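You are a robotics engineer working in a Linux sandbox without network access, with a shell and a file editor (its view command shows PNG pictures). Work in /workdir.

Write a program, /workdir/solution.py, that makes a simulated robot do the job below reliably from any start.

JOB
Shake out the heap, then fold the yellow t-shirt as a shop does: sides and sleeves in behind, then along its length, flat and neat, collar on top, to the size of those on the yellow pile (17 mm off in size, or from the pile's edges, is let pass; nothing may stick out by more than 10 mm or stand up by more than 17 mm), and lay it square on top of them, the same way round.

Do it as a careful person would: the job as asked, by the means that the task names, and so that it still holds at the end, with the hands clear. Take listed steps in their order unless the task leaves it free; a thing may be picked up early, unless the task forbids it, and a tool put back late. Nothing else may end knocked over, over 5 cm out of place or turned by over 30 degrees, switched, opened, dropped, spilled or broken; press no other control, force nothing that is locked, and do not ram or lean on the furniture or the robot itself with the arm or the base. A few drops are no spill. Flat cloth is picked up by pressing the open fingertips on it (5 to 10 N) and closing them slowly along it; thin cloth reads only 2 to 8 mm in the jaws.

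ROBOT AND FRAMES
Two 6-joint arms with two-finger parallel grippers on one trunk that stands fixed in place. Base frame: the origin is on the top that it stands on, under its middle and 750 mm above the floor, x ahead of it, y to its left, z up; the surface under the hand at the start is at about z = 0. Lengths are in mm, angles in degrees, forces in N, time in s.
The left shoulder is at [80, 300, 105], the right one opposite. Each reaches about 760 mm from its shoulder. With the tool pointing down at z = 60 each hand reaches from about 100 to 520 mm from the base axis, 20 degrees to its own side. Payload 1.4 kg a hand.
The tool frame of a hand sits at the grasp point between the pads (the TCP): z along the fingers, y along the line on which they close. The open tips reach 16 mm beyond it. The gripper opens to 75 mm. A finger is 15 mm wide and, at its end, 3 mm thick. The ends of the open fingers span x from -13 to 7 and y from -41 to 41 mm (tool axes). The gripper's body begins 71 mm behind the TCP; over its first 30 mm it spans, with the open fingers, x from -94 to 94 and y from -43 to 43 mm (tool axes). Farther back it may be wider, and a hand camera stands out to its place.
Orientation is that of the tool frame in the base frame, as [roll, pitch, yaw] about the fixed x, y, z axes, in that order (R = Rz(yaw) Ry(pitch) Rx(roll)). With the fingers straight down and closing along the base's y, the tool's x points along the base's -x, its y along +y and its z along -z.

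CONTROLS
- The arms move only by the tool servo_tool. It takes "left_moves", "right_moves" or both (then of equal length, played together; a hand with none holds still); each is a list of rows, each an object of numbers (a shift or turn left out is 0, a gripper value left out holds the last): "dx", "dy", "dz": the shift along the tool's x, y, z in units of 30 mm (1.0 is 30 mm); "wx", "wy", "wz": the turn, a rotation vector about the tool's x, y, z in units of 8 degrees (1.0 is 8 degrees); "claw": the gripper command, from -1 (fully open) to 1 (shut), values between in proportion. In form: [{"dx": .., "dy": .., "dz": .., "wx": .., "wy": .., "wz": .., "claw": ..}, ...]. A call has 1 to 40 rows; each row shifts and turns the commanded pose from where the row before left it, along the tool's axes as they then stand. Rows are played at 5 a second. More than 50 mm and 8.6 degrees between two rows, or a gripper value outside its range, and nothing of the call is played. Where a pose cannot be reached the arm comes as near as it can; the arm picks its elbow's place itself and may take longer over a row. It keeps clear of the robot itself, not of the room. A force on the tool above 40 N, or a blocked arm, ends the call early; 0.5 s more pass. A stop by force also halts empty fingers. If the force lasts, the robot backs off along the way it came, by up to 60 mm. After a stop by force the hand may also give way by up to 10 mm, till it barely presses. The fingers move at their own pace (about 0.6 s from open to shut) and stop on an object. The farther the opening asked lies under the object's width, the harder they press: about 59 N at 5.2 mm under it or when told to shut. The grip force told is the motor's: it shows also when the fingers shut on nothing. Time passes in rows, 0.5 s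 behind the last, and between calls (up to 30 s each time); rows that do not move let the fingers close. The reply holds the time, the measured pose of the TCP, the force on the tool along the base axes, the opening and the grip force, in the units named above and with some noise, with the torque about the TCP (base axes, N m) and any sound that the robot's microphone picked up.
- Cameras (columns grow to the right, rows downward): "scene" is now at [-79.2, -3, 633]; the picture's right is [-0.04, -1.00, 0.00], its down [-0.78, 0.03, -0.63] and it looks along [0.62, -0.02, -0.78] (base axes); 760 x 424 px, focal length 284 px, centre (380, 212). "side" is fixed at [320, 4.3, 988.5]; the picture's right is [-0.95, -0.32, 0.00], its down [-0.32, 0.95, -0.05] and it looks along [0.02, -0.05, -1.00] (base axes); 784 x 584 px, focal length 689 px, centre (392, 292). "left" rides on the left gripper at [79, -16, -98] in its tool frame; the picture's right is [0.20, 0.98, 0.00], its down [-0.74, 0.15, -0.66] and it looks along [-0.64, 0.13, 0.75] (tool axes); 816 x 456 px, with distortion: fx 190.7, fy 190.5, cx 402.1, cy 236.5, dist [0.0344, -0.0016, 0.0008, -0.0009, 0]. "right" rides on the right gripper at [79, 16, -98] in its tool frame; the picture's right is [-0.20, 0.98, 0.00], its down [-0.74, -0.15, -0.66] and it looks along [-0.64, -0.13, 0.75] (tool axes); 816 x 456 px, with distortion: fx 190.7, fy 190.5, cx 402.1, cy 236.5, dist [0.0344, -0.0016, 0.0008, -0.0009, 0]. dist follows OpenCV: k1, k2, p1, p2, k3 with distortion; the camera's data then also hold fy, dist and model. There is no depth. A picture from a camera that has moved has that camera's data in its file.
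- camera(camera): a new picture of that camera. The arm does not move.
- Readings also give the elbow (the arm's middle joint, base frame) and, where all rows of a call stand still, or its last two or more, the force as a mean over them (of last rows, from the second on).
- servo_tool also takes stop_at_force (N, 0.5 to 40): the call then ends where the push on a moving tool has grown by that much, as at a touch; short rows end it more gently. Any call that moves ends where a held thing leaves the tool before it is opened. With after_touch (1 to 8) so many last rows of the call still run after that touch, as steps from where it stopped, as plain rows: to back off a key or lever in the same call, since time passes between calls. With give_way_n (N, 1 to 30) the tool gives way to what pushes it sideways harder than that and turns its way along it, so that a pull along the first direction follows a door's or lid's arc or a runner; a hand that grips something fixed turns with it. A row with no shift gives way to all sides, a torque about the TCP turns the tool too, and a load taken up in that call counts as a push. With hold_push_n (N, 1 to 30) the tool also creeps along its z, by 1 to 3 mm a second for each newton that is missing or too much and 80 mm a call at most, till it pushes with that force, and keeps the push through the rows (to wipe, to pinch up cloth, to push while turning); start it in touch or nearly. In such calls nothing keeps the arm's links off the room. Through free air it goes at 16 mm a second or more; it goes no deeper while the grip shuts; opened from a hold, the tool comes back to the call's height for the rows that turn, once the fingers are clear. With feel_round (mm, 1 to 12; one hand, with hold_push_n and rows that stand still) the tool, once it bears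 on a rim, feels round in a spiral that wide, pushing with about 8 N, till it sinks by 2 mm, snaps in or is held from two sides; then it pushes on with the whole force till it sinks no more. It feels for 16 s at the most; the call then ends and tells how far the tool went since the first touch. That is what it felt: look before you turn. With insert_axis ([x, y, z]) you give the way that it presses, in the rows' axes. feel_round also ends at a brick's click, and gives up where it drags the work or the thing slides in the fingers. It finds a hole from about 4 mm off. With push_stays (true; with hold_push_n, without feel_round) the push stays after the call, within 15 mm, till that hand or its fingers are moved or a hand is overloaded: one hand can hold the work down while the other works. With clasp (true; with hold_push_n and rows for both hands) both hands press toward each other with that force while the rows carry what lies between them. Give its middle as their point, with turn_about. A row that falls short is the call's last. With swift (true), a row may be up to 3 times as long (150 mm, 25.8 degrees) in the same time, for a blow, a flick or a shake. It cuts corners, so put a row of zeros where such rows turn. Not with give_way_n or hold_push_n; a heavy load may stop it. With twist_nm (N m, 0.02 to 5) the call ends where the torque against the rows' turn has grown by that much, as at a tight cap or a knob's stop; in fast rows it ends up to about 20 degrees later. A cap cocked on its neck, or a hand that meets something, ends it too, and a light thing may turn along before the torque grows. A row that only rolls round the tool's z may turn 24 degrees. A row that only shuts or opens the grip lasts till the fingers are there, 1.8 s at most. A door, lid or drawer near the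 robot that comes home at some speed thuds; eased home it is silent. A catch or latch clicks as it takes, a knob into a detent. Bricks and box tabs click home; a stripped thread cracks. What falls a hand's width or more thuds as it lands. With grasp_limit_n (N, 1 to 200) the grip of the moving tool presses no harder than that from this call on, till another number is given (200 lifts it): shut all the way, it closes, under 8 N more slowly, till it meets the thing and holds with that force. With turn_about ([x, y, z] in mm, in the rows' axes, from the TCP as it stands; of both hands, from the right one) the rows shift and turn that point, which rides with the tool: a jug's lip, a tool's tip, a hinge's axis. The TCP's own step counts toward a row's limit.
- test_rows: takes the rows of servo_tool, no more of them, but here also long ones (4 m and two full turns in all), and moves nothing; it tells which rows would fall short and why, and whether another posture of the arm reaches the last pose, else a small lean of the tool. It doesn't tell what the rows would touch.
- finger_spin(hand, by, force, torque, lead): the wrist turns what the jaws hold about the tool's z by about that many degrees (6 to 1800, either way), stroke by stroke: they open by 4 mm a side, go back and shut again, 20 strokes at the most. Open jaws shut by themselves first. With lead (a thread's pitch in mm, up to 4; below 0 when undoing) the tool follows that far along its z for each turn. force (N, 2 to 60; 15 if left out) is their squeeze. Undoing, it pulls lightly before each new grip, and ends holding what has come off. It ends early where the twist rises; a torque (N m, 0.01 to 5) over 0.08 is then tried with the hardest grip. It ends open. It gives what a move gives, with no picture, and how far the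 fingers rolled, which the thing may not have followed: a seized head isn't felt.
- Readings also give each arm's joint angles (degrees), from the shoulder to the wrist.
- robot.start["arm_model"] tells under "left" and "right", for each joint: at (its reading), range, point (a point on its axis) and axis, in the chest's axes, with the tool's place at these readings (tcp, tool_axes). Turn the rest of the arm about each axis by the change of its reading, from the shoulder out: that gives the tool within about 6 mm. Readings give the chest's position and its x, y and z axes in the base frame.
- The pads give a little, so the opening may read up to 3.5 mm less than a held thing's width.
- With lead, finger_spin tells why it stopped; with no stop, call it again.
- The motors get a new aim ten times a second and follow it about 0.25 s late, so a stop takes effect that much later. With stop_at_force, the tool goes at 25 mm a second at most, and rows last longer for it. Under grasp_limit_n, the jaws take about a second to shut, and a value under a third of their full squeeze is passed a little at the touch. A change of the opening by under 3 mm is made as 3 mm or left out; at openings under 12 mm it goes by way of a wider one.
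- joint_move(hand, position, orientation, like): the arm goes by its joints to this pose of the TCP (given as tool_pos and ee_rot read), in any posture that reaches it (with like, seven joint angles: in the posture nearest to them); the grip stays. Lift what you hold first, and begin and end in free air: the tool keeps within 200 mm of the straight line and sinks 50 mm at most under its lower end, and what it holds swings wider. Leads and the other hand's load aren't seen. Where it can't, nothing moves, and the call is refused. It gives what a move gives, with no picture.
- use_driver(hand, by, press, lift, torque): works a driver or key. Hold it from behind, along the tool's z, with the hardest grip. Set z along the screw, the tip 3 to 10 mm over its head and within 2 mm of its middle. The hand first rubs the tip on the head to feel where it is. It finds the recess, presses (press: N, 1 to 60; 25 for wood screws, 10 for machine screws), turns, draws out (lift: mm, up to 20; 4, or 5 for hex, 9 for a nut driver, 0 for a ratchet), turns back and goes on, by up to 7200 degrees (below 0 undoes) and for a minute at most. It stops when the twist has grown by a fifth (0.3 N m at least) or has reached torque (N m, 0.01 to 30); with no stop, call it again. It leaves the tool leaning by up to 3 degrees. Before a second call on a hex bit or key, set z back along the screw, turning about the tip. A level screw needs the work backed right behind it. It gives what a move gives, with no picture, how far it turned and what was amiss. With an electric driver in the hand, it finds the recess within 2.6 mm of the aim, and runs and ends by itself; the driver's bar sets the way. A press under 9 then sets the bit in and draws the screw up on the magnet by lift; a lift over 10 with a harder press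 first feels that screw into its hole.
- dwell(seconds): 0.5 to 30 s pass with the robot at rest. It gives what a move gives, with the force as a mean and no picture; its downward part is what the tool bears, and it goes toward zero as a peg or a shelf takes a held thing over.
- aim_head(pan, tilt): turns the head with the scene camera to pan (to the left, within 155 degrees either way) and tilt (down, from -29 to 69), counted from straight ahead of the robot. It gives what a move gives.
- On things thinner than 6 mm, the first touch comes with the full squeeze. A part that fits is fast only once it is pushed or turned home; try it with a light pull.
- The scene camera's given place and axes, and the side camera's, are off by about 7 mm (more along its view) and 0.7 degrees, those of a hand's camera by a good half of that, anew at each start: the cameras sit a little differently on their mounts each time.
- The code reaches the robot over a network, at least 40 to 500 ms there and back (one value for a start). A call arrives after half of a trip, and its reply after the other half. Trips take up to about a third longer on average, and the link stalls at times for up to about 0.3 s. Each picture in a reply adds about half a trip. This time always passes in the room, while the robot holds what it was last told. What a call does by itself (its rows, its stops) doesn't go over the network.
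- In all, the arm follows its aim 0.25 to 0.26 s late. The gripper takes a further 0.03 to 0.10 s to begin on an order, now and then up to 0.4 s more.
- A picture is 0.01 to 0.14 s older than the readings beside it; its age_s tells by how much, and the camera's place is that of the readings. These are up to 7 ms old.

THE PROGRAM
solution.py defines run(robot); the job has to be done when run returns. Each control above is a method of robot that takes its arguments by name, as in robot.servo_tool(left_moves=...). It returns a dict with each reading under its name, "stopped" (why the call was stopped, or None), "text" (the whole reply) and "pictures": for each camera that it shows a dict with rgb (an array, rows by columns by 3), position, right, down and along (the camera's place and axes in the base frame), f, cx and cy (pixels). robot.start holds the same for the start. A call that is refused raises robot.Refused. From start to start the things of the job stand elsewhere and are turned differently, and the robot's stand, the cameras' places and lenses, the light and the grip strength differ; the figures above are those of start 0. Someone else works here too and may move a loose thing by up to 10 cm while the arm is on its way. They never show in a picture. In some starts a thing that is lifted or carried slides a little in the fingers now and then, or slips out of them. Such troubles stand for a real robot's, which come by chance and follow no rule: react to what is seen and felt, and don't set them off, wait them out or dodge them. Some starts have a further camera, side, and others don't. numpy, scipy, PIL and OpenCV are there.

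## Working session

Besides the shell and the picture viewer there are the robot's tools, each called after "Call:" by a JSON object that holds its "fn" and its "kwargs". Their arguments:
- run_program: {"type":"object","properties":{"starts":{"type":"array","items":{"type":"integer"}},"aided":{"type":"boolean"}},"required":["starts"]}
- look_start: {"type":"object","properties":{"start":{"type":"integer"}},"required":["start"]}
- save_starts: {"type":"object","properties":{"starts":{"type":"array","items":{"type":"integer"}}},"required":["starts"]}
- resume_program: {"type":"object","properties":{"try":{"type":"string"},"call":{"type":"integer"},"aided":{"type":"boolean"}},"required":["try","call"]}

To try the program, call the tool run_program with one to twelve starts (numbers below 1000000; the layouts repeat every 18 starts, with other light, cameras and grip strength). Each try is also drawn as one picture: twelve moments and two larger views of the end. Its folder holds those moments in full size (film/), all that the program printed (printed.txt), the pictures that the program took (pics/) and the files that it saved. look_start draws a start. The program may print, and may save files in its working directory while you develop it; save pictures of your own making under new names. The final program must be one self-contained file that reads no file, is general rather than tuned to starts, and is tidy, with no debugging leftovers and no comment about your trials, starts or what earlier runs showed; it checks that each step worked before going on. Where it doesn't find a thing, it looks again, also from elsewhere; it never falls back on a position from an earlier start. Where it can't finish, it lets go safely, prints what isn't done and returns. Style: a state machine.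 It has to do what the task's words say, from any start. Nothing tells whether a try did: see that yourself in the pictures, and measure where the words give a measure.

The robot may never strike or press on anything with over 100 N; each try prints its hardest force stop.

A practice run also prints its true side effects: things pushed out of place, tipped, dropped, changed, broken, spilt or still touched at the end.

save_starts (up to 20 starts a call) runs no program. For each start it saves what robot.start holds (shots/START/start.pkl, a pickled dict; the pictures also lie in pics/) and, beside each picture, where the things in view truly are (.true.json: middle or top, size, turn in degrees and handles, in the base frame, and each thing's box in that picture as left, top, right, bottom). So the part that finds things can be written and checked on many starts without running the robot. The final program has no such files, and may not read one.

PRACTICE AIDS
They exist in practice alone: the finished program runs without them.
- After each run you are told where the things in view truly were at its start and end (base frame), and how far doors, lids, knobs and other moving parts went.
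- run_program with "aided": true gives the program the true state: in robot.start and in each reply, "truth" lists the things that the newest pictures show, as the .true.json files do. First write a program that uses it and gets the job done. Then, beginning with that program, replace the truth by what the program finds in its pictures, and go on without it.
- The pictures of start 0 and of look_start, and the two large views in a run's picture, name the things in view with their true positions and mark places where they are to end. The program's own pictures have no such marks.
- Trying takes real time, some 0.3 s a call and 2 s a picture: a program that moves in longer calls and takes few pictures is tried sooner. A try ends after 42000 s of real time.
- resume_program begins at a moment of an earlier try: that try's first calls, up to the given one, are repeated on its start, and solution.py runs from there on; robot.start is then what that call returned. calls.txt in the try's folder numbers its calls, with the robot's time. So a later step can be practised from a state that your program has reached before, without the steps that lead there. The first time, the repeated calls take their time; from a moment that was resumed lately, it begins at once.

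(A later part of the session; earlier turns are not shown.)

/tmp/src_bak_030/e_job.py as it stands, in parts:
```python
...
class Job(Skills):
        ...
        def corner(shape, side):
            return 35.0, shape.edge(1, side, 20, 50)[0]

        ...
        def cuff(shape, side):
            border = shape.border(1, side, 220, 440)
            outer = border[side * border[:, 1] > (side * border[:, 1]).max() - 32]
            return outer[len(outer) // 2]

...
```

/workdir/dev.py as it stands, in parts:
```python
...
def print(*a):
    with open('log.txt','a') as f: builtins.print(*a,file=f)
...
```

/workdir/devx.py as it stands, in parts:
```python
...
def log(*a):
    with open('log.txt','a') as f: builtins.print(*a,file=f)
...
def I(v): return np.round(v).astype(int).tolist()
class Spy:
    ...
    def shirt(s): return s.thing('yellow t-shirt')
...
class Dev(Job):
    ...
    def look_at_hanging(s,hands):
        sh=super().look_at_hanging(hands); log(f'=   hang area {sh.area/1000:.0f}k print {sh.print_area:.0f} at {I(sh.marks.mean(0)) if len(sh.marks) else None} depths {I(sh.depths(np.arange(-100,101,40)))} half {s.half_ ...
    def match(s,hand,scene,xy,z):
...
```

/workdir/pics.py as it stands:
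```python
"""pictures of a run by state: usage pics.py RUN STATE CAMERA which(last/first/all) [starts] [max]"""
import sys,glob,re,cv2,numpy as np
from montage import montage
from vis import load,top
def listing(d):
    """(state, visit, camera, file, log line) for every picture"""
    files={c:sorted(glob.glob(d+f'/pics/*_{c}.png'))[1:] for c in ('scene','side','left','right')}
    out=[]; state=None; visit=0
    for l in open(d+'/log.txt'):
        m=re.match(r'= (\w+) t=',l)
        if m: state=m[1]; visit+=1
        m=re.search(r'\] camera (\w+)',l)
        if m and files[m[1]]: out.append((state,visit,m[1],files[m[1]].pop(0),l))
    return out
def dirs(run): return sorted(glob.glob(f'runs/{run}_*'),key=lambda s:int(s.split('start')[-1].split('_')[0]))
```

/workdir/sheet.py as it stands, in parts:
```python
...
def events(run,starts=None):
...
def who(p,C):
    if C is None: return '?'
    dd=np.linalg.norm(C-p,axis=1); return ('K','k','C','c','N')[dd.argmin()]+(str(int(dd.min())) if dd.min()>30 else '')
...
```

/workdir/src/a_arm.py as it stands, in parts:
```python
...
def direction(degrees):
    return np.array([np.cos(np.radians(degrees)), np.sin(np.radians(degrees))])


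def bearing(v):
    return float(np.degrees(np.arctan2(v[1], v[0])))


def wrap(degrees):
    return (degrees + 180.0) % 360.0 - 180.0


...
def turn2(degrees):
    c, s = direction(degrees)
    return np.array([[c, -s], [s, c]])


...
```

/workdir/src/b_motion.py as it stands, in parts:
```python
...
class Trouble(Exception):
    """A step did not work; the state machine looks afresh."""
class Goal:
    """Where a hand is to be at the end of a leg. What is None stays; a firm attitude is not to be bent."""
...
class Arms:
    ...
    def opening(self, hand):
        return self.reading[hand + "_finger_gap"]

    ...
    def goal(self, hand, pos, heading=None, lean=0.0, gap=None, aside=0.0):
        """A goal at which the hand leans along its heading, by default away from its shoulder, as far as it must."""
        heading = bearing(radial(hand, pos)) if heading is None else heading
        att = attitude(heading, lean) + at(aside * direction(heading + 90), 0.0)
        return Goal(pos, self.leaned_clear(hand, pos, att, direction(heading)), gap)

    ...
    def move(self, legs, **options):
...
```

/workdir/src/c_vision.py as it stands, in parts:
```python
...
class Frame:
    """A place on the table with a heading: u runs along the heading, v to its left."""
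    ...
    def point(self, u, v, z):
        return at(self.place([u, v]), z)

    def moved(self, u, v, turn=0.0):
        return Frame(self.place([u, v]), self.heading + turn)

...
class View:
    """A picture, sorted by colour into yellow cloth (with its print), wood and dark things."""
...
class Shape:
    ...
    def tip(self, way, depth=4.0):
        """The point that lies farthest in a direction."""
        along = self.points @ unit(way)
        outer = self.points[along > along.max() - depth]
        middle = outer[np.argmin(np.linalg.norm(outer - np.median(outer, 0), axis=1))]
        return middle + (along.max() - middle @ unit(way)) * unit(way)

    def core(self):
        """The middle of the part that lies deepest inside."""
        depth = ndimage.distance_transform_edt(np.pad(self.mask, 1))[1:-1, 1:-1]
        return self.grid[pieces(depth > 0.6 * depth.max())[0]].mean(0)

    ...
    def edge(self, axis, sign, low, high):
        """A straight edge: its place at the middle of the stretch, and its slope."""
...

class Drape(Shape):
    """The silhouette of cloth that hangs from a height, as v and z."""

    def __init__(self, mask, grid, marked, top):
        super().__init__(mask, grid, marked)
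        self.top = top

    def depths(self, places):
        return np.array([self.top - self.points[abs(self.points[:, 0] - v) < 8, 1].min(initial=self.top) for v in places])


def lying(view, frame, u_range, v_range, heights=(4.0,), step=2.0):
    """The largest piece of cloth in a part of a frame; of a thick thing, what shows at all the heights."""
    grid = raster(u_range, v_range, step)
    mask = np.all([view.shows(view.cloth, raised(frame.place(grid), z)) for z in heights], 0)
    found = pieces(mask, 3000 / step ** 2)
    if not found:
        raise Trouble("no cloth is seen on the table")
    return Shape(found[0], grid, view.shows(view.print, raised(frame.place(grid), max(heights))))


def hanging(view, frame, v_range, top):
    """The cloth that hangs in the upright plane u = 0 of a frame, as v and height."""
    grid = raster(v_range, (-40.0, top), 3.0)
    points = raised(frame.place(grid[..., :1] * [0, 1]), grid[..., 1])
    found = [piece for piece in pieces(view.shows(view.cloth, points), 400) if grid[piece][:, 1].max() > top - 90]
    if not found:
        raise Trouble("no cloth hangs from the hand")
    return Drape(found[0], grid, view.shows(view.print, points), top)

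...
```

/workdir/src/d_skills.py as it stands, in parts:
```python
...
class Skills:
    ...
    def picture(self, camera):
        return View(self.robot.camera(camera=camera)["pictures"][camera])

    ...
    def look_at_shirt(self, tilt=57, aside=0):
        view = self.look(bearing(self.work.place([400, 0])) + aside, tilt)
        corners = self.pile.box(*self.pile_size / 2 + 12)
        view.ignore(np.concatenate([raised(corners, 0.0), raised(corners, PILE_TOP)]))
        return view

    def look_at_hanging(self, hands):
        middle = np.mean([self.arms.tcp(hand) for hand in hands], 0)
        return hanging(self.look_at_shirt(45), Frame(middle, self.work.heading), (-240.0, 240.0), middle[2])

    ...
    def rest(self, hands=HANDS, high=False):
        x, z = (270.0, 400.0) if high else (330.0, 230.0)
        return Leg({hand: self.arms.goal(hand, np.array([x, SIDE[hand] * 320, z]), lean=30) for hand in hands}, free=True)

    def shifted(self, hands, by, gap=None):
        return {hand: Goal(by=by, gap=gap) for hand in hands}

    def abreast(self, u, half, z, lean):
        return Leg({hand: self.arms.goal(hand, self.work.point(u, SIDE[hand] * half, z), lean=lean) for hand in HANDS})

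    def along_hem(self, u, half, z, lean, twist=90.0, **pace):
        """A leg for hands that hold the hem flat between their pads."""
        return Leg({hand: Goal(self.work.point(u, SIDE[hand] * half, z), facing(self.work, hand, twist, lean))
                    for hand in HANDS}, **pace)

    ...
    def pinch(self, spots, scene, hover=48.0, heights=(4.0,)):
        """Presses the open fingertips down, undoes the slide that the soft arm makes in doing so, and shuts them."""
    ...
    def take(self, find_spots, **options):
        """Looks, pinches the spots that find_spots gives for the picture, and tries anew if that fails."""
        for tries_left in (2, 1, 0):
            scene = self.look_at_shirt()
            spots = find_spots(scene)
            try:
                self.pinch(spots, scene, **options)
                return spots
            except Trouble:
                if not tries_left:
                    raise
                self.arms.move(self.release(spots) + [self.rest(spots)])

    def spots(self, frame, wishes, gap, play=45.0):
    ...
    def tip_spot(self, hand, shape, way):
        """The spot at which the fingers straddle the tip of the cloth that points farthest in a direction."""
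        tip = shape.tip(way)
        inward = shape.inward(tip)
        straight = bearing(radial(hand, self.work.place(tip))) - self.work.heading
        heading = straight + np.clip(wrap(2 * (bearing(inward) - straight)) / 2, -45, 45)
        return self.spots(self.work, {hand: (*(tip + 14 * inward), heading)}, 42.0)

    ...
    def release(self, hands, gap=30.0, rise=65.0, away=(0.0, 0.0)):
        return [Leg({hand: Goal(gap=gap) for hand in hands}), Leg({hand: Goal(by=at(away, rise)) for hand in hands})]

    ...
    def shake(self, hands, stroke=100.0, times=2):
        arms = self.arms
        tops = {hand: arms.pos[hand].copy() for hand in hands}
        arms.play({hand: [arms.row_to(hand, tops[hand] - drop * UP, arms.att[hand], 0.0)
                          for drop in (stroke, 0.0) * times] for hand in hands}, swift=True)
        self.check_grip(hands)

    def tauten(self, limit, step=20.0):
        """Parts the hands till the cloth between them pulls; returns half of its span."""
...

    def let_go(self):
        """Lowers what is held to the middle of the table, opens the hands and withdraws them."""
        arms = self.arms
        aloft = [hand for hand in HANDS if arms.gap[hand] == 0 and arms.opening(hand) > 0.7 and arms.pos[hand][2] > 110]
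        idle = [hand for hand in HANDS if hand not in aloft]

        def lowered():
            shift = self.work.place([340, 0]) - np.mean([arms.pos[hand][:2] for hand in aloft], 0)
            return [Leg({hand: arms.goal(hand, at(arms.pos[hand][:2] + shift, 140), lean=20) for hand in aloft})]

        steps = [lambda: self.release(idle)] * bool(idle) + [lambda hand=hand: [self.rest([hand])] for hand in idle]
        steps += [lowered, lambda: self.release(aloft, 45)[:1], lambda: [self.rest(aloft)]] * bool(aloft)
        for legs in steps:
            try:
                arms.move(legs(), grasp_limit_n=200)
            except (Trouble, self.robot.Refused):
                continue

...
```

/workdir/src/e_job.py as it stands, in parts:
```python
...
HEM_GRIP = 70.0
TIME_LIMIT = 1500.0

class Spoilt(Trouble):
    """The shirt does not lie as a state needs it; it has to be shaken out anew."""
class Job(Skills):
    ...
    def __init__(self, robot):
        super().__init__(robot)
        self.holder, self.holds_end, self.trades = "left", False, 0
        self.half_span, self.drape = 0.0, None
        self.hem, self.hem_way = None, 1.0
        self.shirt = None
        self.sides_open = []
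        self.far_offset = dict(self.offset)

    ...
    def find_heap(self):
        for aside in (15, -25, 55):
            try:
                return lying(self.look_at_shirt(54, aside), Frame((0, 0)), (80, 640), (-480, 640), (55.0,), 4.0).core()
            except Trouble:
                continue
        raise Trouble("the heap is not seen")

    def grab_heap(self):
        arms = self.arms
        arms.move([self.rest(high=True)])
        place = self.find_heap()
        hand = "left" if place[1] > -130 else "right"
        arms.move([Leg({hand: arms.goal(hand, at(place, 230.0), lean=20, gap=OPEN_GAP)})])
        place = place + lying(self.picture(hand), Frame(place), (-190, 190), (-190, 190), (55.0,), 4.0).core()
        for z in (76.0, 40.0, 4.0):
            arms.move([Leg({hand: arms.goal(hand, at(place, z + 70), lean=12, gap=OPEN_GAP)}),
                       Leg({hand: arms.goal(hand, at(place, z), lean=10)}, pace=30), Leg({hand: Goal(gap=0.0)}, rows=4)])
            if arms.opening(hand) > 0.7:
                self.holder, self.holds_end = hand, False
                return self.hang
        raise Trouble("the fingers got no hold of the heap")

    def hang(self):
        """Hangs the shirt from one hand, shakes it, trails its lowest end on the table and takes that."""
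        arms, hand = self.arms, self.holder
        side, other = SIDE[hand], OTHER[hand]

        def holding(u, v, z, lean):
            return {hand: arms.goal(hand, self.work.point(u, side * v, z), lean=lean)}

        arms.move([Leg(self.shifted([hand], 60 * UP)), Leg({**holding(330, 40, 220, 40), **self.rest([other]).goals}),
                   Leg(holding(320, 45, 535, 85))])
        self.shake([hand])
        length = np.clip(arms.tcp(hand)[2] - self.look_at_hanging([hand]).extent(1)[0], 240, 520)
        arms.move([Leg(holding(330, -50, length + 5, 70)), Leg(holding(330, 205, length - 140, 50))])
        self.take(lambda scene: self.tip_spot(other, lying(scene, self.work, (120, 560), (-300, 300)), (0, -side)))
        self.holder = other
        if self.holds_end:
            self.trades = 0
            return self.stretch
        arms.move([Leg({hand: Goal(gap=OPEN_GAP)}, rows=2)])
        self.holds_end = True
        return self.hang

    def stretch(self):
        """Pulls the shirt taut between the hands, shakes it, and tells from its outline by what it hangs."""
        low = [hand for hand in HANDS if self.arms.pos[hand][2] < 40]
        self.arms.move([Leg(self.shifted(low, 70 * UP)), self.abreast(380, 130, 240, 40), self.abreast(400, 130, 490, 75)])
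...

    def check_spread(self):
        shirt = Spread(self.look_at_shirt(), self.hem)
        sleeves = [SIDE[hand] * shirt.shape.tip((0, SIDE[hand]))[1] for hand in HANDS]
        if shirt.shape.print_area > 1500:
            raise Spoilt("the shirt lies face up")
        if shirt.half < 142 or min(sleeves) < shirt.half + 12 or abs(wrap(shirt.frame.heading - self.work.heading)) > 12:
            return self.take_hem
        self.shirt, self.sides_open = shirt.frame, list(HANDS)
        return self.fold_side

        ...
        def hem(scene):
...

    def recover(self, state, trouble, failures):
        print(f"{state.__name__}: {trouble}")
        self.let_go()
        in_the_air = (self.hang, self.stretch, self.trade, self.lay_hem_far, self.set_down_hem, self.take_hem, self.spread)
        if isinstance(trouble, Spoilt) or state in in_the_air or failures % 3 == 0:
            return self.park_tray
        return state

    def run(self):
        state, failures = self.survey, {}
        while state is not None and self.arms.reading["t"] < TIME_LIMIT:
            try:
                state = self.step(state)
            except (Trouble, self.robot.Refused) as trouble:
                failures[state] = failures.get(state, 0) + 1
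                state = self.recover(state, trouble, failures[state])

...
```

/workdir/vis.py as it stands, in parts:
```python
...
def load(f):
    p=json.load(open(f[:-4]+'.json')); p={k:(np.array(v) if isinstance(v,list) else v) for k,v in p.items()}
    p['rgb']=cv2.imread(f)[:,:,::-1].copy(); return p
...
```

View /workdir/v/a.png

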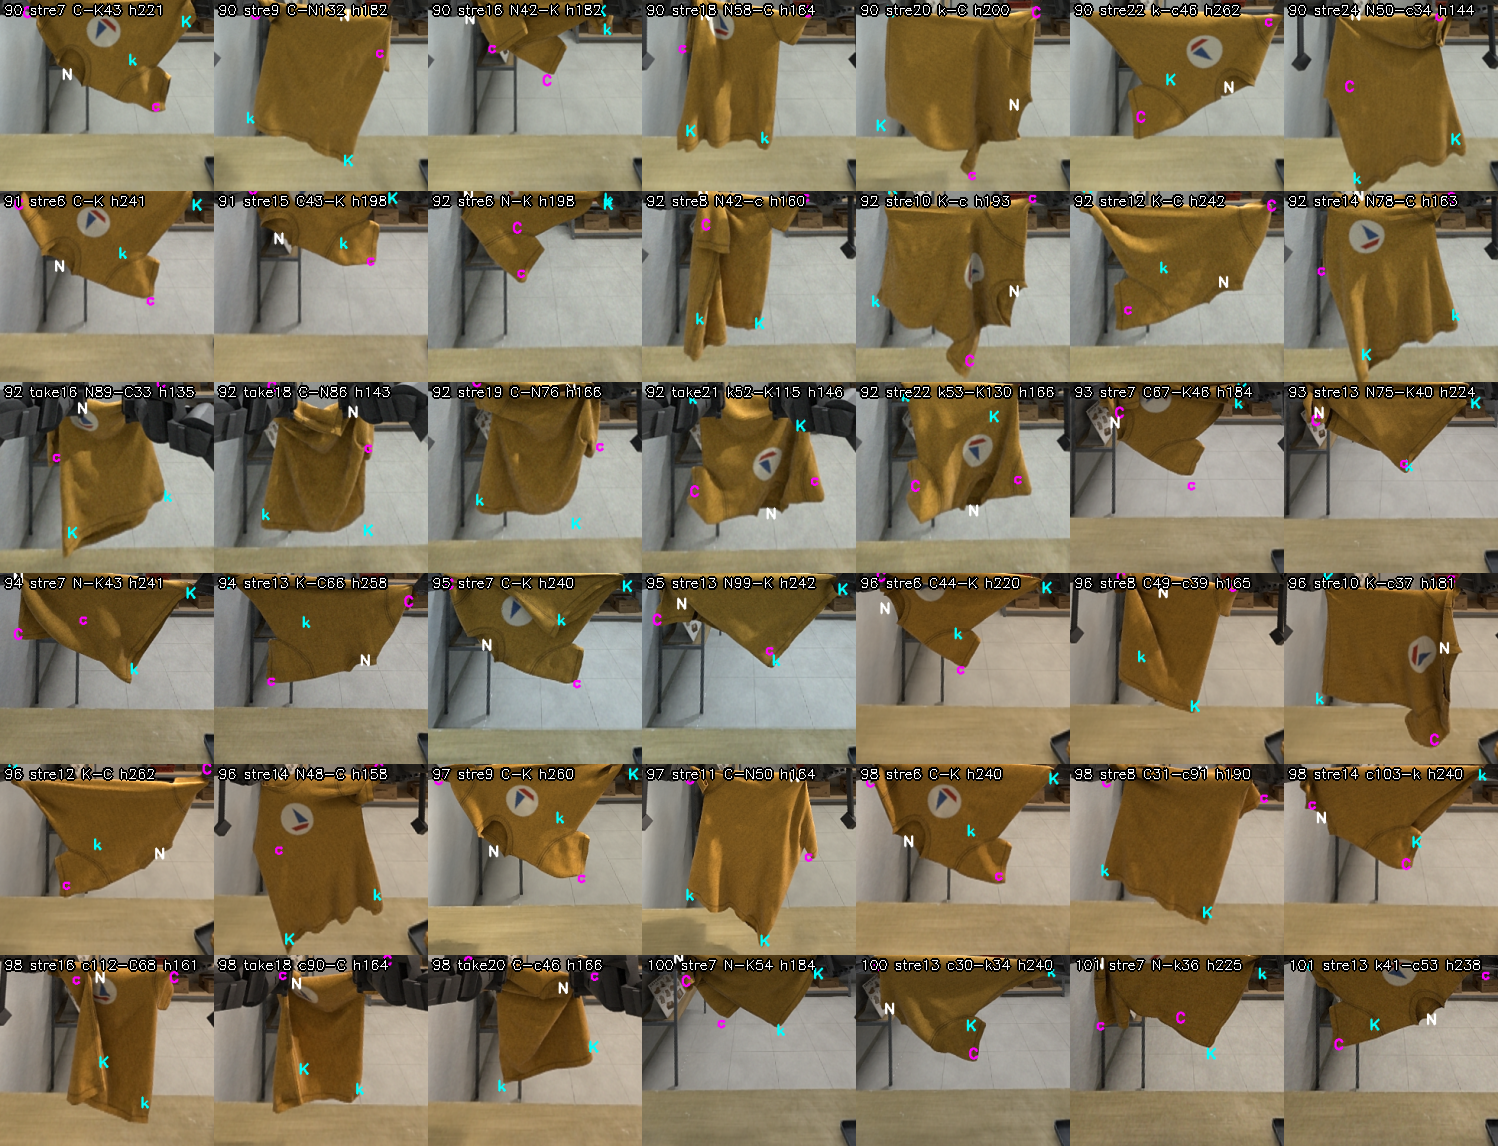

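```bash
cd /workdir && python sheet.py 043 take_hem "" 4; grep -n "take_hem\|set_down" runs/043_start92/log.txt runs/043_start98/log.txt; awk '/= set_down_hem/{p=1} p' runs/043_start92/log.txt | cut -c1-200 | head -60
```

```text
5
runs/043_start92/log.txt:135:= set_down_hem t=177.7 #105
runs/043_start92/log.txt:137:= take_hem t=183.4 #106
runs/043_start92/log.txt:152:= set_down_hem t=198.9 #117
runs/043_start92/log.txt:154:= take_hem t=208.4 #118
runs/043_start92/log.txt:178:= take_hem t=241.7 #135
runs/043_start98/log.txt:179:= set_down_hem t=259.6 #144
runs/043_start98/log.txt:181:= take_hem t=265.5 #145
runs/043_start98/log.txt:196:= set_down_hem t=285.5 #156
runs/043_start98/log.txt:198:= take_hem t=294.7 #157
= set_down_hem t=177.7 #105
 #106 [2204s t=183.4]    | l23 [331,320,231] e[1,0,1] a[30,2,4] F[1,0,1] g40.0/0 | r23 [331,-319,232] e[1,1,2] a[30,-2,-4] F[1,0,0] g39.7/0
= take_hem t=183.4 #106
 #107 [2204s t=184.7] aim_head  
 #108 [2205s t=] camera scene  [[362,88,2],[411,-165,2],[226,-109,11],[379,202,4]] n[246,118,10] open 0.58 top 44.0
 #109 [2209s t=188.3]    | l14 [206,177,51] e[2,1,3] a[0,-5,-92] F[-2,1,-2] g34.2/0 | r14 [194,-102,50] e[3,1,2] a[0,0,88] F[0,-1,0] g33.9/0
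 #110 [2210s t=] camera left 
    match left [193, 168] offset [14, 8]
 #111 [2212s t=] camera right 
    match right [179, -101] offset [3, -4]
 #112 [2223s t=190.1]    | l4 [209,174,19] e[2,-1,5] a[0,-5,-92] F[0,0,5] g33.9/0 | r4 [184,-104,18] e[2,1,7] a[0,0,88] F[2,0,5] g33.9/0
 #113 [2247s t=192.3]    | l3 [214,173,18] e[9,-4,7] a[0,-5,-92] F[2,0,6] g2.6/46 | r3 [188,-104,19] e[7,2,10] a[0,0,88] F[0,0,6] g3.8/33
 #114 [2288s t=196.1]    | l15 [422,136,486] e[2,-3,-4] a[82,0,-90] F[1,-1,3] g2.6/46 | r15 [420,-136,488] e[0,3,-2] a[87,2,90] F[-3,-2,-6] g3.5/32
 #115 [2305s t=197.7]    | l4 [426,136,489] e[6,-2,-1] a[82,0,-90] F[-2,1,-5] g2.6/47 | r4 [425,-134,485] e[5,5,-5] a[87,2,90] F[0,0,-1] g3.5/32
 #116 [2316s t=198.9] aim_head  
 #117 [2318s t=] camera scene  [[396,94,110],[451,-159,206],[453,-138,503],[435,133,311]] n[449,67,436] open 0.17 top 509.0
=   hang area 79k print 0 at None depths [341, 359, 377, 395, 407, 434] half 139
= set_down_hem t=198.9 #117
 #118 [2398s t=208.4]    | l40 [333,319,228] e[3,-1,-2] a[30,2,4] F[1,0,0] g40.3/0 | r40 [329,-320,227] e[-1,0,-3] a[30,-2,-4] F[-2,0,-2] g40.3/0
= take_hem t=208.4 #118
 #119 [2399s t=209.7] aim_head  
 #120 [2399s t=] camera scene  [[446,164,2],[249,138,2],[209,-15,7],[525,74,-74]] n[396,-51,16] open 0.42 top 58.0
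 #121 [2404s t=214.8]    | l21 [208,4,49] e[4,1,1] a[0,0,-14] F[0,0,0] g34.6/0 | r21 [468,-73,49] e[1,-1,1] a[4,-3,146] F[-4,-2,0] g34.2/0
 #122 [2406s t=] camera left 
    match left [190, -4] offset [9, 8]
 #123 [2407s t=] camera right 
    match right [464, -67] offset [9, 3]
 #124 [2421s t=217.1]    | l6 [203,2,19] e[3,-1,13] a[0,0,-14] F[1,-2,9] g34.6/0 | r6 [479,-65,16] e[6,-1,16] a[4,-3,146] F[-1,1,8] g34.2/0
 #125 [2445s t=219.3]    | l4 [201,5,19] e[5,0,14] a[0,0,-14] F[1,0,7] g2.6/52 | r4 [478,-63,15] e[11,0,21] a[4,-3,146] F[-1,-2,5] g2.6/53
 #126 [2501s t=225.2]    | l25 [422,144,488] e[2,-1,-2] a[82,0,-90] F[1,-3,4] g2.2/53 | r25 [422,-144,485] e[2,0,-5] a[77,-2,90] F[-3,-2,-4] g2.2/53
 #127 [2512s t=226.6]    | l4 [421,143,486] e[1,-2,-4] a[82,0,-90] F[-1,0,-2] g2.2/53 | r4 [425,-143,484] e[5,2,-6] a[77,-2,90] F[-2,-1,-3] g2.2/53
 #128 [2519s t=227.8] aim_head  
 #129 [2520s t=] camera scene  [[483,-121,114],[446,145,156],[422,132,491],[488,-123,332]] n[416,-80,425] open 0.15 top 494.0
=   hang area 76k print 0 at None depths [327, 357, 366, 366, 363, 363] half 144
= stretch t=227.8 #129
 #130 [2554s t=232.2]    | l18 [404,127,488] e[4,-3,-2] a[69,-35,-27] F[-2,0,-6] g2.2/53 | r18 [399,-131,484] e[-1,-1,-6] a[69,35,27] F[-2,0,-7] g2.2/52
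 #131 [2561s t=233.2]    | l1 [404,147,489] e[4,-3,-1] a[69,-35,-27] F[2,-2,5] g2.2/53 | r1 [401,-150,486] e[1,0,-4] a[69,35,27] F[0,2,0] g2.2/53
 #132 [2568s t=233.9]    | l1 [404,163,488] e[4,-7,-2] a[69,-35,-27] F[0,-1,2] g2.2/53 | r1 [397,-163,486] e[-3,7,-4] a[69,35,27] F[1,3,3] g2.2/53
 #133 [2583s t=235.7]    | l4 [400,165,493] e[0,-5,3] a[69,-35,-27] F[-2,-2,-4] g2.2/54 | r4 [401,-166,491] e[1,4,1] a[69,35,27] F[-2,0,-5] g2.2/52
 #134 [2584s t=] camera scene  [[486,-104,140],[439,146,201],[401,155,511],[465,-168,343]] n[391,-90,489] open 0.2 top 534.0
=   hang area 87k print 0 at None depths [274, 313, 322, 319, 316, 322] half 163
= lay_hem_far t=235.7 #134
 #135 [2621s t=241.7]    | l25 [330,317,229] e[0,-3,-1] a[30,2,4] F[-2,-1,-4] g40.3/0 | r25 [330,-321,229] e[0,-1,-1] a[30,-2,-4] F[-2,1,-4] g40.3/0
= take_hem t=241.7 #135
 #136 [2622s t=242.9] aim_head  
 #137 [2622s t=] camera scene  [[541,-125,-112],[532,153,-41],[230,152,12],[388,-204,23]] n[219,-96,2] open 0.7 top 33.0
 #138 [2625s t=246.5]    | l14 [494,147,49] e[-1,-1,1] a[0,0,-96] F[2,0,2] g34.2/0 | r14 [497,-147,46] e[1,-2,-2] a[0,5,89] F[4,3,1] g34.2/0
 #139 [2625s t=] camera left 
    match left [485, 141] offset [22, 8]
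 #140 [2626s t=] camera right 
    match right [487, -148] offset [18, -6]
 #141 [2637s t=248.8]    | l6 [508,146,18] e[1,-2,18] a[0,0,-96] F[1,-1,7] g34.2/0 | r6 [506,-153,17] e[0,2,17] a[0,5,89] F[5,2,8] g34.2/0
 #142 [2693s t=255.0]    | l3 [510,148,18] e[3,-3,20] a[0,0,-96] F[-1,-2,7] g1.9/34 | r3 [507,-153,16] e[2,3,19] a[0,5,89] F[-1,0,7] g1.9/39
 #143 [2722s t=258.4]    | l14 [422,144,486] e[2,-5,-4] a[82,0,-90] F[-2,2,-5] g1.9/33 | r14 [420,-150,485] e[0,-1,-5] a[82,0,90] F[-2,-3,-5] g1.9/38
 #144 [2733s t=259.8]    | l4 [425,145,490] e[5,-4,0] a[82,0,-90] F[-1,0,-3] g1.9/32 | r4 [427,-147,491] e[7,1,1] a[82,0,90] F[0,0,-3] g1.9/39
 #145 [2741s t=261.1] aim_head  
 #146 [2743s t=] camera scene  [[488,-133,394],[472,147,466],[428,145,222],[468,-170,251]] n[460,-55,163] open 0.18 top 500.0
=   hang area 82k print 5022 at [-45, 299] depths [305, 305, 323, 326, 335, 347] half 149
= stretch t=261.1 #146
 #147 [2774s t=265.5]    | l18 [400,126,490] e[0,-4,0] a[69,-35,-27] F[2,1,3] g1.9/32 | r18 [400,-129,487] e[0,1,-3] a[69,35,27] F[-2,0,-7] g1.9/38
```

View /workdir/v/a.png

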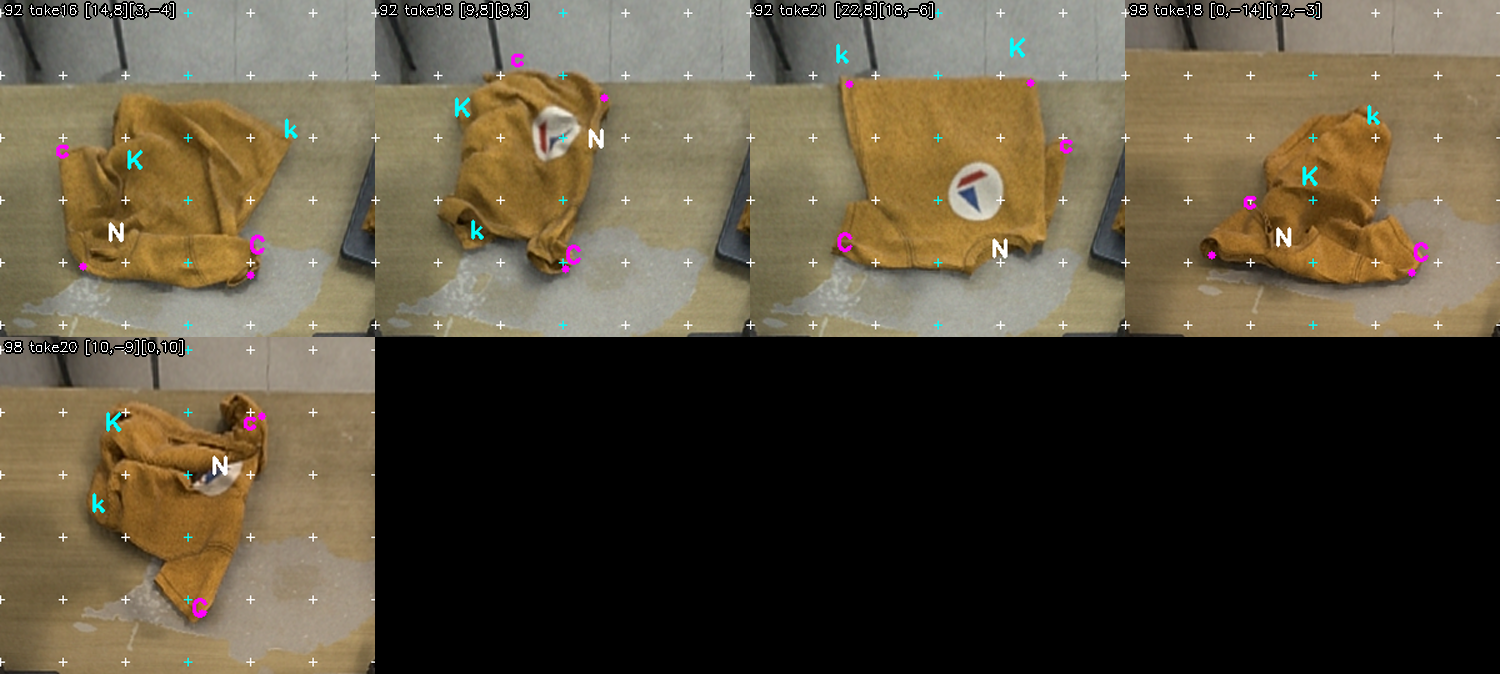

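```bash
cd /workdir && python - <<'EOF'
import re
p='src/c_vision.py'; s=open(p).read()
old=s[s.index('class Drape(Shape):'):s.index('def lying(')]
new='''class Drape(Shape):
    """The silhouette of cloth that hangs from a height, as v and z, and the straight line that its lower edge follows."""

    def __init__(self, mask, grid, marked, top):
        super().__init__(mask, grid, marked)
        self.top = top

        def band(tilt, low, high):
            v, z = ((self.points - [0, top]) @ turn2(tilt)).T
            bottom = np.percentile(z, 0.3)
            return v[(z >= bottom + low) & (z < bottom + high)], -bottom

        self.tilt = max(np.arange(-40.0, 41.0, 2.0), key=lambda tilt: len(band(tilt, 0, 32)[0]))
        edge, self.depth = band(self.tilt, 0, 32)
        self.breadth = 6.0 * len(np.unique(np.round(edge / 6)))
        self.middle = (edge.min() + edge.max()) / 2
        self.overhang = np.ptp(band(self.tilt, 0, 110)[0]) - self.breadth

    def depths(self):
        """How far down the cloth reaches, at some places near its middle."""
        return np.array([self.top - self.points[abs(self.points[:, 0] - v) < 8, 1].min(initial=self.top)
                         for v in np.arange(-100, 101, 40)])

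    def print_depth(self):
        """How far down the print hangs, or None where it does not show."""
        return self.top - self.marks[:, 1].mean() if self.print_area > 2000 else None


'''
s=s.replace(old,new); open(p,'w').write(s)

p='src/d_skills.py'; s=open(p).read()
s=s.replace('''        for tries_left in (2, 1, 0):
            scene = self.look_at_shirt()
            spots = find_spots(scene)
            try:
                self.pinch(spots, scene, **options)
                return spots
            except Trouble:
                if not tries_left:
                    raise
                self.arms.move(self.release(spots) + [self.rest(spots)])
''','''        self.offset = {hand: np.clip(offset, -18, 18) for hand, offset in self.offset.items()}
        for tries_left in (2, 1, 0):
            scene = self.look_at_shirt()
            spots = find_spots(scene)
            try:
                self.pinch(spots, scene, **options)
                return spots
            except Trouble as trouble:
                log('=   retry', trouble)
                self.offset.update({hand: np.zeros(2) for hand in spots})
                self.arms.move(self.release(spots) + [self.rest(spots)])
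                if not tries_left:
                    raise
''')
s=s.replace("(tip + 14 * inward)","(tip + 18 * inward)")
s=s.replace('''    def let_go(self):
        """Lowers what is held to the middle of the table, opens the hands and withdraws them."""
        arms = self.arms
        aloft = [hand for hand in HANDS if arms.gap[hand] == 0 and arms.opening(hand) > 0.7 and arms.pos[hand][2] > 110]
''','''    def holding_hands(self):
        return [hand for hand in HANDS if self.arms.gap[hand] == 0 and self.arms.opening(hand) > 0.7]

    def let_go(self):
        """Lowers what is held to the middle of the table, opens the hands and withdraws them."""
        arms = self.arms
        aloft = [hand for hand in self.holding_hands() if arms.pos[hand][2] > 110]
''')
open(p,'w').write(s)

p='src/e_job.py'; s=open(p).read()
old=s[s.index('    def grab_heap(self):'):s.index('    def check_spread(self):')]
new='''    def grab_heap(self):
        arms = self.arms
        arms.move([self.rest(high=True)])
        place = self.find_heap()
        hand = "left" if place[1] > -130 else "right"
        arms.move([Leg({hand: arms.goal(hand, at(place, 230.0), lean=20)}), Leg({hand: Goal(gap=OPEN_GAP)})])
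        place = place + lying(self.picture(hand), Frame(place), (-190, 190), (-190, 190), (55.0,), 4.0).core()
        for z in (76.0, 40.0, 4.0):
            arms.move([Leg({hand: Goal(gap=OPEN_GAP)}), Leg({hand: arms.goal(hand, at(place, z + 70), lean=12)}),
                       Leg({hand: arms.goal(hand, at(place, z), lean=10)}, pace=30), Leg({hand: Goal(gap=0.0)}, rows=2)])
            if arms.opening(hand) > 0.7:
                self.holder, self.holds_end, self.regrips = hand, False, 0
                return self.hang
        raise Trouble("the fingers got no hold of the heap")

    def dangling(self, hands, u, v, z, lean):
        """A leg for the holder, at v on its own side, and for the other hand next to it."""
        places = {hand: (v, z) if hand == self.holder else (v - 130, max(z - 35, 50)) for hand in hands}
        return Leg({hand: self.arms.goal(hand, self.work.point(u, SIDE[self.holder] * v, z), lean=lean)
                    for hand, (v, z) in places.items()})

    def take_lowest(self, hands, keep):
        """Trails the lowest tip of the hanging shirt on the table, and has the hand that is not the holder take it."""
        side, taker = SIDE[self.holder], OTHER[self.holder]
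        v, z = self.look_at_hanging(hands).tip((0, -1), 10.0)
        length = np.clip(self.arms.tcp(self.holder)[2] - z, 200, 520)
        keep = keep and length > 300
        start = np.clip(65 * (len(hands) - 1) - side * v - 30, -60, 70)
        low = max(length + 25 - 0.9 * np.hypot(175, 200 - start), 60)
        legs = [self.dangling(hands, 250, start, length + 25, 70), self.dangling(hands, 425, 200, low, 30)]
        letting_go = [hand for hand in hands if hand == taker or not keep]
        if not keep:
            legs.append(self.dangling(hands, 410, 200, 70, 15))
        if letting_go:
            legs += self.release(letting_go, 45) + [self.rest(letting_go)]
        self.arms.move(legs)
        self.take(lambda scene: self.tip_spot(taker, lying(scene, self.work, (120, 480), (-220, 260)[::int(side)] * np.array(side)),
                                              (-1, -0.7 * side)))
        self.holder, self.holds_end = taker, True
        return self.stretch if keep else self.hang

    def hang(self):
        """Hangs the shirt from one hand and shakes it. What hangs lowest is a corner of the hem or a cuff."""
        hands, other = [self.holder], OTHER[self.holder]
        self.count_regrip()
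        self.arms.move([Leg(self.shifted(hands, 60 * UP)),
                        Leg({**self.dangling(hands, 330, 40, 220, 40).goals, **self.rest([other]).goals}),
                        self.dangling(hands, 320, 45, 535, 85)])
        self.shake(hands)
        return self.take_lowest(hands, self.holds_end)

    def stretch(self):
        """Pulls the shirt taut between the hands and shakes it."""
        low = [hand for hand in HANDS if self.arms.pos[hand][2] < 40]
        self.arms.move([Leg(self.shifted(low, 70 * UP)), self.abreast(380, 130, 240, 40), self.abreast(400, 130, 490, 75)])
        self.half_span = self.tauten(255)
        self.shake(HANDS)
        self.drape = self.look_at_hanging(HANDS)
        return self.choose_regrip

    def count_regrip(self):
        self.regrips += 1
        if self.regrips > MOST_REGRIPS:
            raise Spoilt("the shirt does not come open")

    def choose_regrip(self):
        """Where a whole edge hangs below, both hands take its corners; else one hand takes the lowest tip."""
        drape = self.drape
        self.count_regrip()
        self.turned = False
        if drape.depth > 300 and drape.breadth > 225 and drape.overhang < 45:
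            return self.lay_lower_edge
        apex = drape.tip((0, -1), 10.0)[0]
        if drape.depth < 300 and abs(apex) > 40:
            self.holder = "right" if apex > 0 else "left"
        return self.trade

    def trade(self):
        """The holder keeps its grip, and the other hand gives up its own for the lowest tip."""
        self.arms.move([self.dangling(HANDS, 350, 65, 520, 80)])
        return self.take_lowest(HANDS, True)

    def lay_lower_edge(self):
        """Levels the lower edge of the hanging shirt, and lays it on the table toward the robot."""
        arms = self.arms
        across, rise = self.half_span * direction(-np.clip(self.drape.tilt, -30, 30))

        def hands_at(u, v, z, lean, slant=1.0):
            return Leg({hand: arms.goal(hand, self.work.point(u, v + SIDE[hand] * across, z + SIDE[hand] * rise * slant), lean=lean)
                        for hand in HANDS})

        arms.move([hands_at(390, 0, 455, 75)])
        drape = self.look_at_hanging(HANDS)
        v, z = turn2(drape.tilt) @ [drape.middle, -drape.depth]
        v, depth = np.clip(-v, -50, 50), np.clip(-z, 290, 430)
        arms.move([hands_at(255, v, depth + 40, 75), hands_at(300, v, depth - 22, 60), hands_at(440, v, depth - 165, 35),
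                   hands_at(390, v, 55, 10, 0.0)] + self.release(HANDS, 40, 80) + [self.rest()])
        self.hem = self.work.moved(285, 0)
        return self.take_hem

    def turn_over(self):
        """Sets the hem down turned by a right angle, so that each hand can take the other's corner."""
        arms, half = self.arms, self.half_span

        def hands_at(u, v, z, turn, lean):
            frame = self.work.moved(u, v, turn)
            return Leg({hand: arms.goal(hand, frame.point(0, SIDE[hand] * half, z), lean=lean) for hand in HANDS})

        arms.move([hands_at(380, 30, 450, -45, 75), hands_at(370, 90, 380, -80, 65), hands_at(350, 110, 190, -90, 40),
                   hands_at(305, -20, 40, -102, 5)] + self.release(HANDS, 40, 80) + [self.rest()])
        self.hem, self.turned = self.work.moved(303, -30, 78), True
        return self.take_hem

    def hem_corners(self, scene):
        """The spots on the near edge of the cloth, just inside its corners, at which the fingers close across it."""
        shape = lying(scene, self.hem, (-130, 130), (-250, 250))
        left, right = (shape.tip((-1.7, side)) for side in (1, -1))
        turn = bearing(left - right) - 90
        if np.linalg.norm(left - right) < 200 or abs(turn) > 40:
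            raise Spoilt("the hem does not lie open")
        frame = self.hem.moved(*(left + right) / 2, turn)
        shape = lying(scene, frame, (-90, 90), (-260, 260))
        wishes = {}
        for hand in HANDS:
            side = SIDE[hand]
            v = shape.edge(1, side, 10, 36)[0]
            u = shape.edge(0, -1, *sorted([v - 30 * side, v - 6 * side]))[0]
            wishes[hand] = (u + 5, v - 13 * side, -90 * side)
        self.half_span = (wishes["left"][1] - wishes["right"][1]) / 2
        return self.spots(frame, wishes, 34.0)

    def take_hem(self):
        """Shakes the shirt by the corners of its near edge, and tells whether that is the hem, with the print to the robot."""
        self.take(self.hem_corners)
        half = self.half_span
        self.arms.move([Leg(self.shifted(HANDS, 70 * UP)), self.along_hem(380, half - 4, 240, 45),
                        self.along_hem(420, half + 8, 490, 82)])
        self.half_span = self.tauten(240, 12.0) - 6
        log('    hem half', I([half, self.half_span]))
        self.shake(HANDS)
        self.drape = self.look_at_hanging(HANDS)
        if 128 < self.half_span < 170 and min(self.drape.depths()) > 335:
            print_depth = self.drape.print_depth()
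            if print_depth is None and not self.turned:
                return self.turn_over
            if print_depth is not None and print_depth > 220:
                return self.spread
        return self.choose_regrip

    def spread(self):
        """Draws the shirt out over the table's edge, so that it lies face down with its hem toward the robot."""
        half = self.half_span
        self.arms.move([self.along_hem(590, half, 460, 80), self.along_hem(590, half, 440, 78, rows=3),
                        self.along_hem(240, half, 118, 20, 62), self.along_hem(122, half - 2, 24, 20, 48, pace=30)]
                       + self.release(HANDS, 24, 70) + [self.rest()])
        self.hem = self.work.moved(115, 0)
        return self.check_spread

'''
s=s.replace(old,new)
s=s.replace('''        self.holder, self.holds_end, self.trades = "left", False, 0
        self.half_span, self.drape = 0.0, None
        self.hem, self.hem_way = None, 1.0
        self.shirt = None
''','''        self.holder, self.holds_end, self.turned, self.regrips = "left", False, False, 0
        self.half_span, self.drape = 0.0, None
        self.hem = self.shirt = None
''')
s=s.replace("TIME_LIMIT = 1500.0","MOST_REGRIPS, TIME_LIMIT = 14, 1500.0")
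s=s.replace('''        if shirt.half < 142 or min(sleeves) < shirt.half + 12 or abs(wrap(shirt.frame.heading - self.work.heading)) > 12:
            return self.take_hem
''','''        log('=   spread', I([shirt.length, shirt.half, *sleeves, shirt.frame.heading]), I(shirt.frame.origin))
        if shirt.half < 142 or min(sleeves) < shirt.half + 12 or abs(wrap(shirt.frame.heading - self.work.heading)) > 12:
            self.count_regrip()
            return self.take_hem
''')
old=s[s.index('    def recover('):s.index('    def run(self):')]
new='''    def recover(self, state, trouble, failures):
        print(f"{state.__name__}: {trouble}")
        in_the_air = state in (self.hang, self.stretch, self.trade, self.lay_lower_edge, self.turn_over, self.take_hem,
                               self.spread)
        holding = self.holding_hands()
        if in_the_air and len(holding) == 1 and not isinstance(trouble, Spoilt):
            self.holder = holding[0]
            return self.hang
        self.let_go()
        if isinstance(trouble, Spoilt) or in_the_air or failures % 3 == 0:
            return self.park_tray
        return state

'''
s=s.replace(old,new)
s=s.replace('''        self.take(lambda scene: self.tip_spot(taker, lying(scene, self.work, (120, 480), (-220, 260)[::int(side)] * np.array(side)),
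                                              (-1, -0.7 * side)))
''','''        self.take(lambda scene: self.tip_spot(taker, lying(scene, self.work, (120, 480), (-220, 220)), (-1, -0.7 * side)))
''')
open(p,'w').write(s)
p='devx.py'; s=open(p).read()
s=s.replace("""depths {I(sh.depths(np.arange(-100,101,40)))} half {s.half_span:.0f}')""","""depths {I(sh.depths())} half {s.half_span:.0f} tilt/dep/w/over/mid {I([sh.tilt,sh.depth,sh.breadth,sh.overhang,sh.middle])}')""")
open(p,'w').write(s)
EOF
cat > cls.py <<'EOF'
from sheet import *
for run in sys.argv[1:]:
  for e in events(run):
    if e['cam']=='scene' and 'hang area' in e['after'][0] and e['st']!='hang':
        v=View(load(e['f'])); mid=(e['P']['l']+e['P']['r'])/2
        try: d=hanging(v,Frame(mid,0),(-240.,240.),mid[2])
        except Trouble: continue
        half=(e['P']['l'][1]-e['P']['r'][1])/2
        if d.depth<280: continue
        print(f"{e['n']} {e['st'][:4]}{e['vis']:<3} {who(e['P']['l'],e['C'])+'-'+who(e['P']['r'],e['C']):9} h{half:.0f} tilt{d.tilt:4.0f} w{d.breadth:.0f} dep{d.depth:.0f} over{d.overhang:.0f} m{d.middle:.0f} p{d.print_area:.0f}")
EOF
python cls.py 043; cat fake.py | head -60
```

```text
90 stre9   C-N132    h182 tilt  22 w288 dep353 over8 m-81 p0
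90 stre18  N58-C     h164 tilt  -2 w258 dep361 over-2 m72 p4473
90 stre20  k-C       h200 tilt  38 w270 dep337 over92 m-139 p0
90 stre24  N50-c34   h144 tilt -20 w312 dep421 over-2 m93 p0
92 stre8   N42-c     h160 tilt -30 w234 dep292 over61 m226 p0
92 stre10  K-c       h193 tilt  40 w246 dep350 over119 m-147 p0
92 stre14  N78-C     h163 tilt -32 w294 dep369 over38 m174 p6903
92 take16  N89-C33   h135 tilt -24 w270 dep351 over48 m146 p0
92 take18  C-N86     h143 tilt   0 w246 dep363 over21 m34 p0
92 stre19  C-N76     h166 tilt   0 w246 dep319 over18 m34 p0
92 take21  k52-K115  h146 tilt -12 w336 dep319 over14 m32 p5013
92 stre22  k53-K130  h166 tilt -16 w318 dep301 over3 m56 p5328
96 stre8   C49-c39   h165 tilt  28 w228 dep296 over32 m-88 p0
96 stre10  K-c37     h181 tilt  28 w258 dep336 over132 m-136 p5535
96 stre14  N48-C     h158 tilt -22 w288 dep391 over5 m117 p5958
97 stre11  C-N50     h164 tilt  32 w252 dep357 over27 m-146 p0
98 stre8   C31-c91   h190 tilt  26 w312 dep331 over9 m-89 p0
98 stre16  c112-C68  h161 tilt  18 w228 dep373 over5 m-115 p3744
98 take18  c90-C     h164 tilt -10 w234 dep362 over16 m77 p0
98 take20  C-c46     h166 tilt -14 w246 dep284 over-1 m37 p0
"""dry run of solution.py: kinematics only"""
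import sys,numpy as np
from scipy.spatial.transform import Rotation as R_
class Fake:
    class Refused(Exception): pass
    def __init__(s,l=(232,203,85),r=(230,-202,85),gap=4,truth=None):
        s.p={'left':np.array(l,float),'right':np.array(r,float)}; s.R={h:R_.from_euler('xyz',[180,0,180],degrees=True).as_matrix() for h in s.p}; s.g={h:gap for h in s.p}; s.t=0; s.truth=truth; s.start=s.rd()
    def rd(s):
        d=dict(t=round(s.t,1),stopped=None,text='',pictures={},truth=s.truth)
        for h in s.p: d.update({h+'_tool_pos':s.p[h].tolist(),h+'_ee_rot':R_.from_matrix(s.R[h]).as_euler('xyz',degrees=True).tolist(),h+'_finger_gap':round(s.g[h],1),h+'_grip_force':0,h+'_wrist_force':[0,0,0]})
        return d
    def servo_tool(s,**k):
        for h in s.p:
            for row in k.get(h+'_moves',[]):
                d=np.array([row[x] for x in('dx','dy','dz')])*30; w=np.array([row[x] for x in('wx','wy','wz')])*8
                m=3 if k.get('swift') else 1
                assert np.linalg.norm(d)<=50*m and np.linalg.norm(w)<=8.6*m,(d,w)
                s.p[h]=s.p[h]+s.R[h]@d; s.R[h]=s.R[h]@R_.from_rotvec(w,degrees=True).as_matrix(); s.g[h]=max(4,(1-row['claw'])*37.5)
        s.t+=0.5+0.2*max(len(k.get(h+'_moves',[])) for h in s.p); return s.rd()
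    def __getattr__(s,n): return lambda **k: s.rd()
if __name__=='__main__':
    import os; os.makedirs('/tmp/f_start0',exist_ok=True); os.chdir('/tmp/f_start0'); open('log.txt','w')
    ns={}; exec(open('/workdir/solution.py').read(),ns)
    try: ns['run'](Fake(*eval(sys.argv[1]) if len(sys.argv)>1 else ()))
    finally: print(open('log.txt').read())
```

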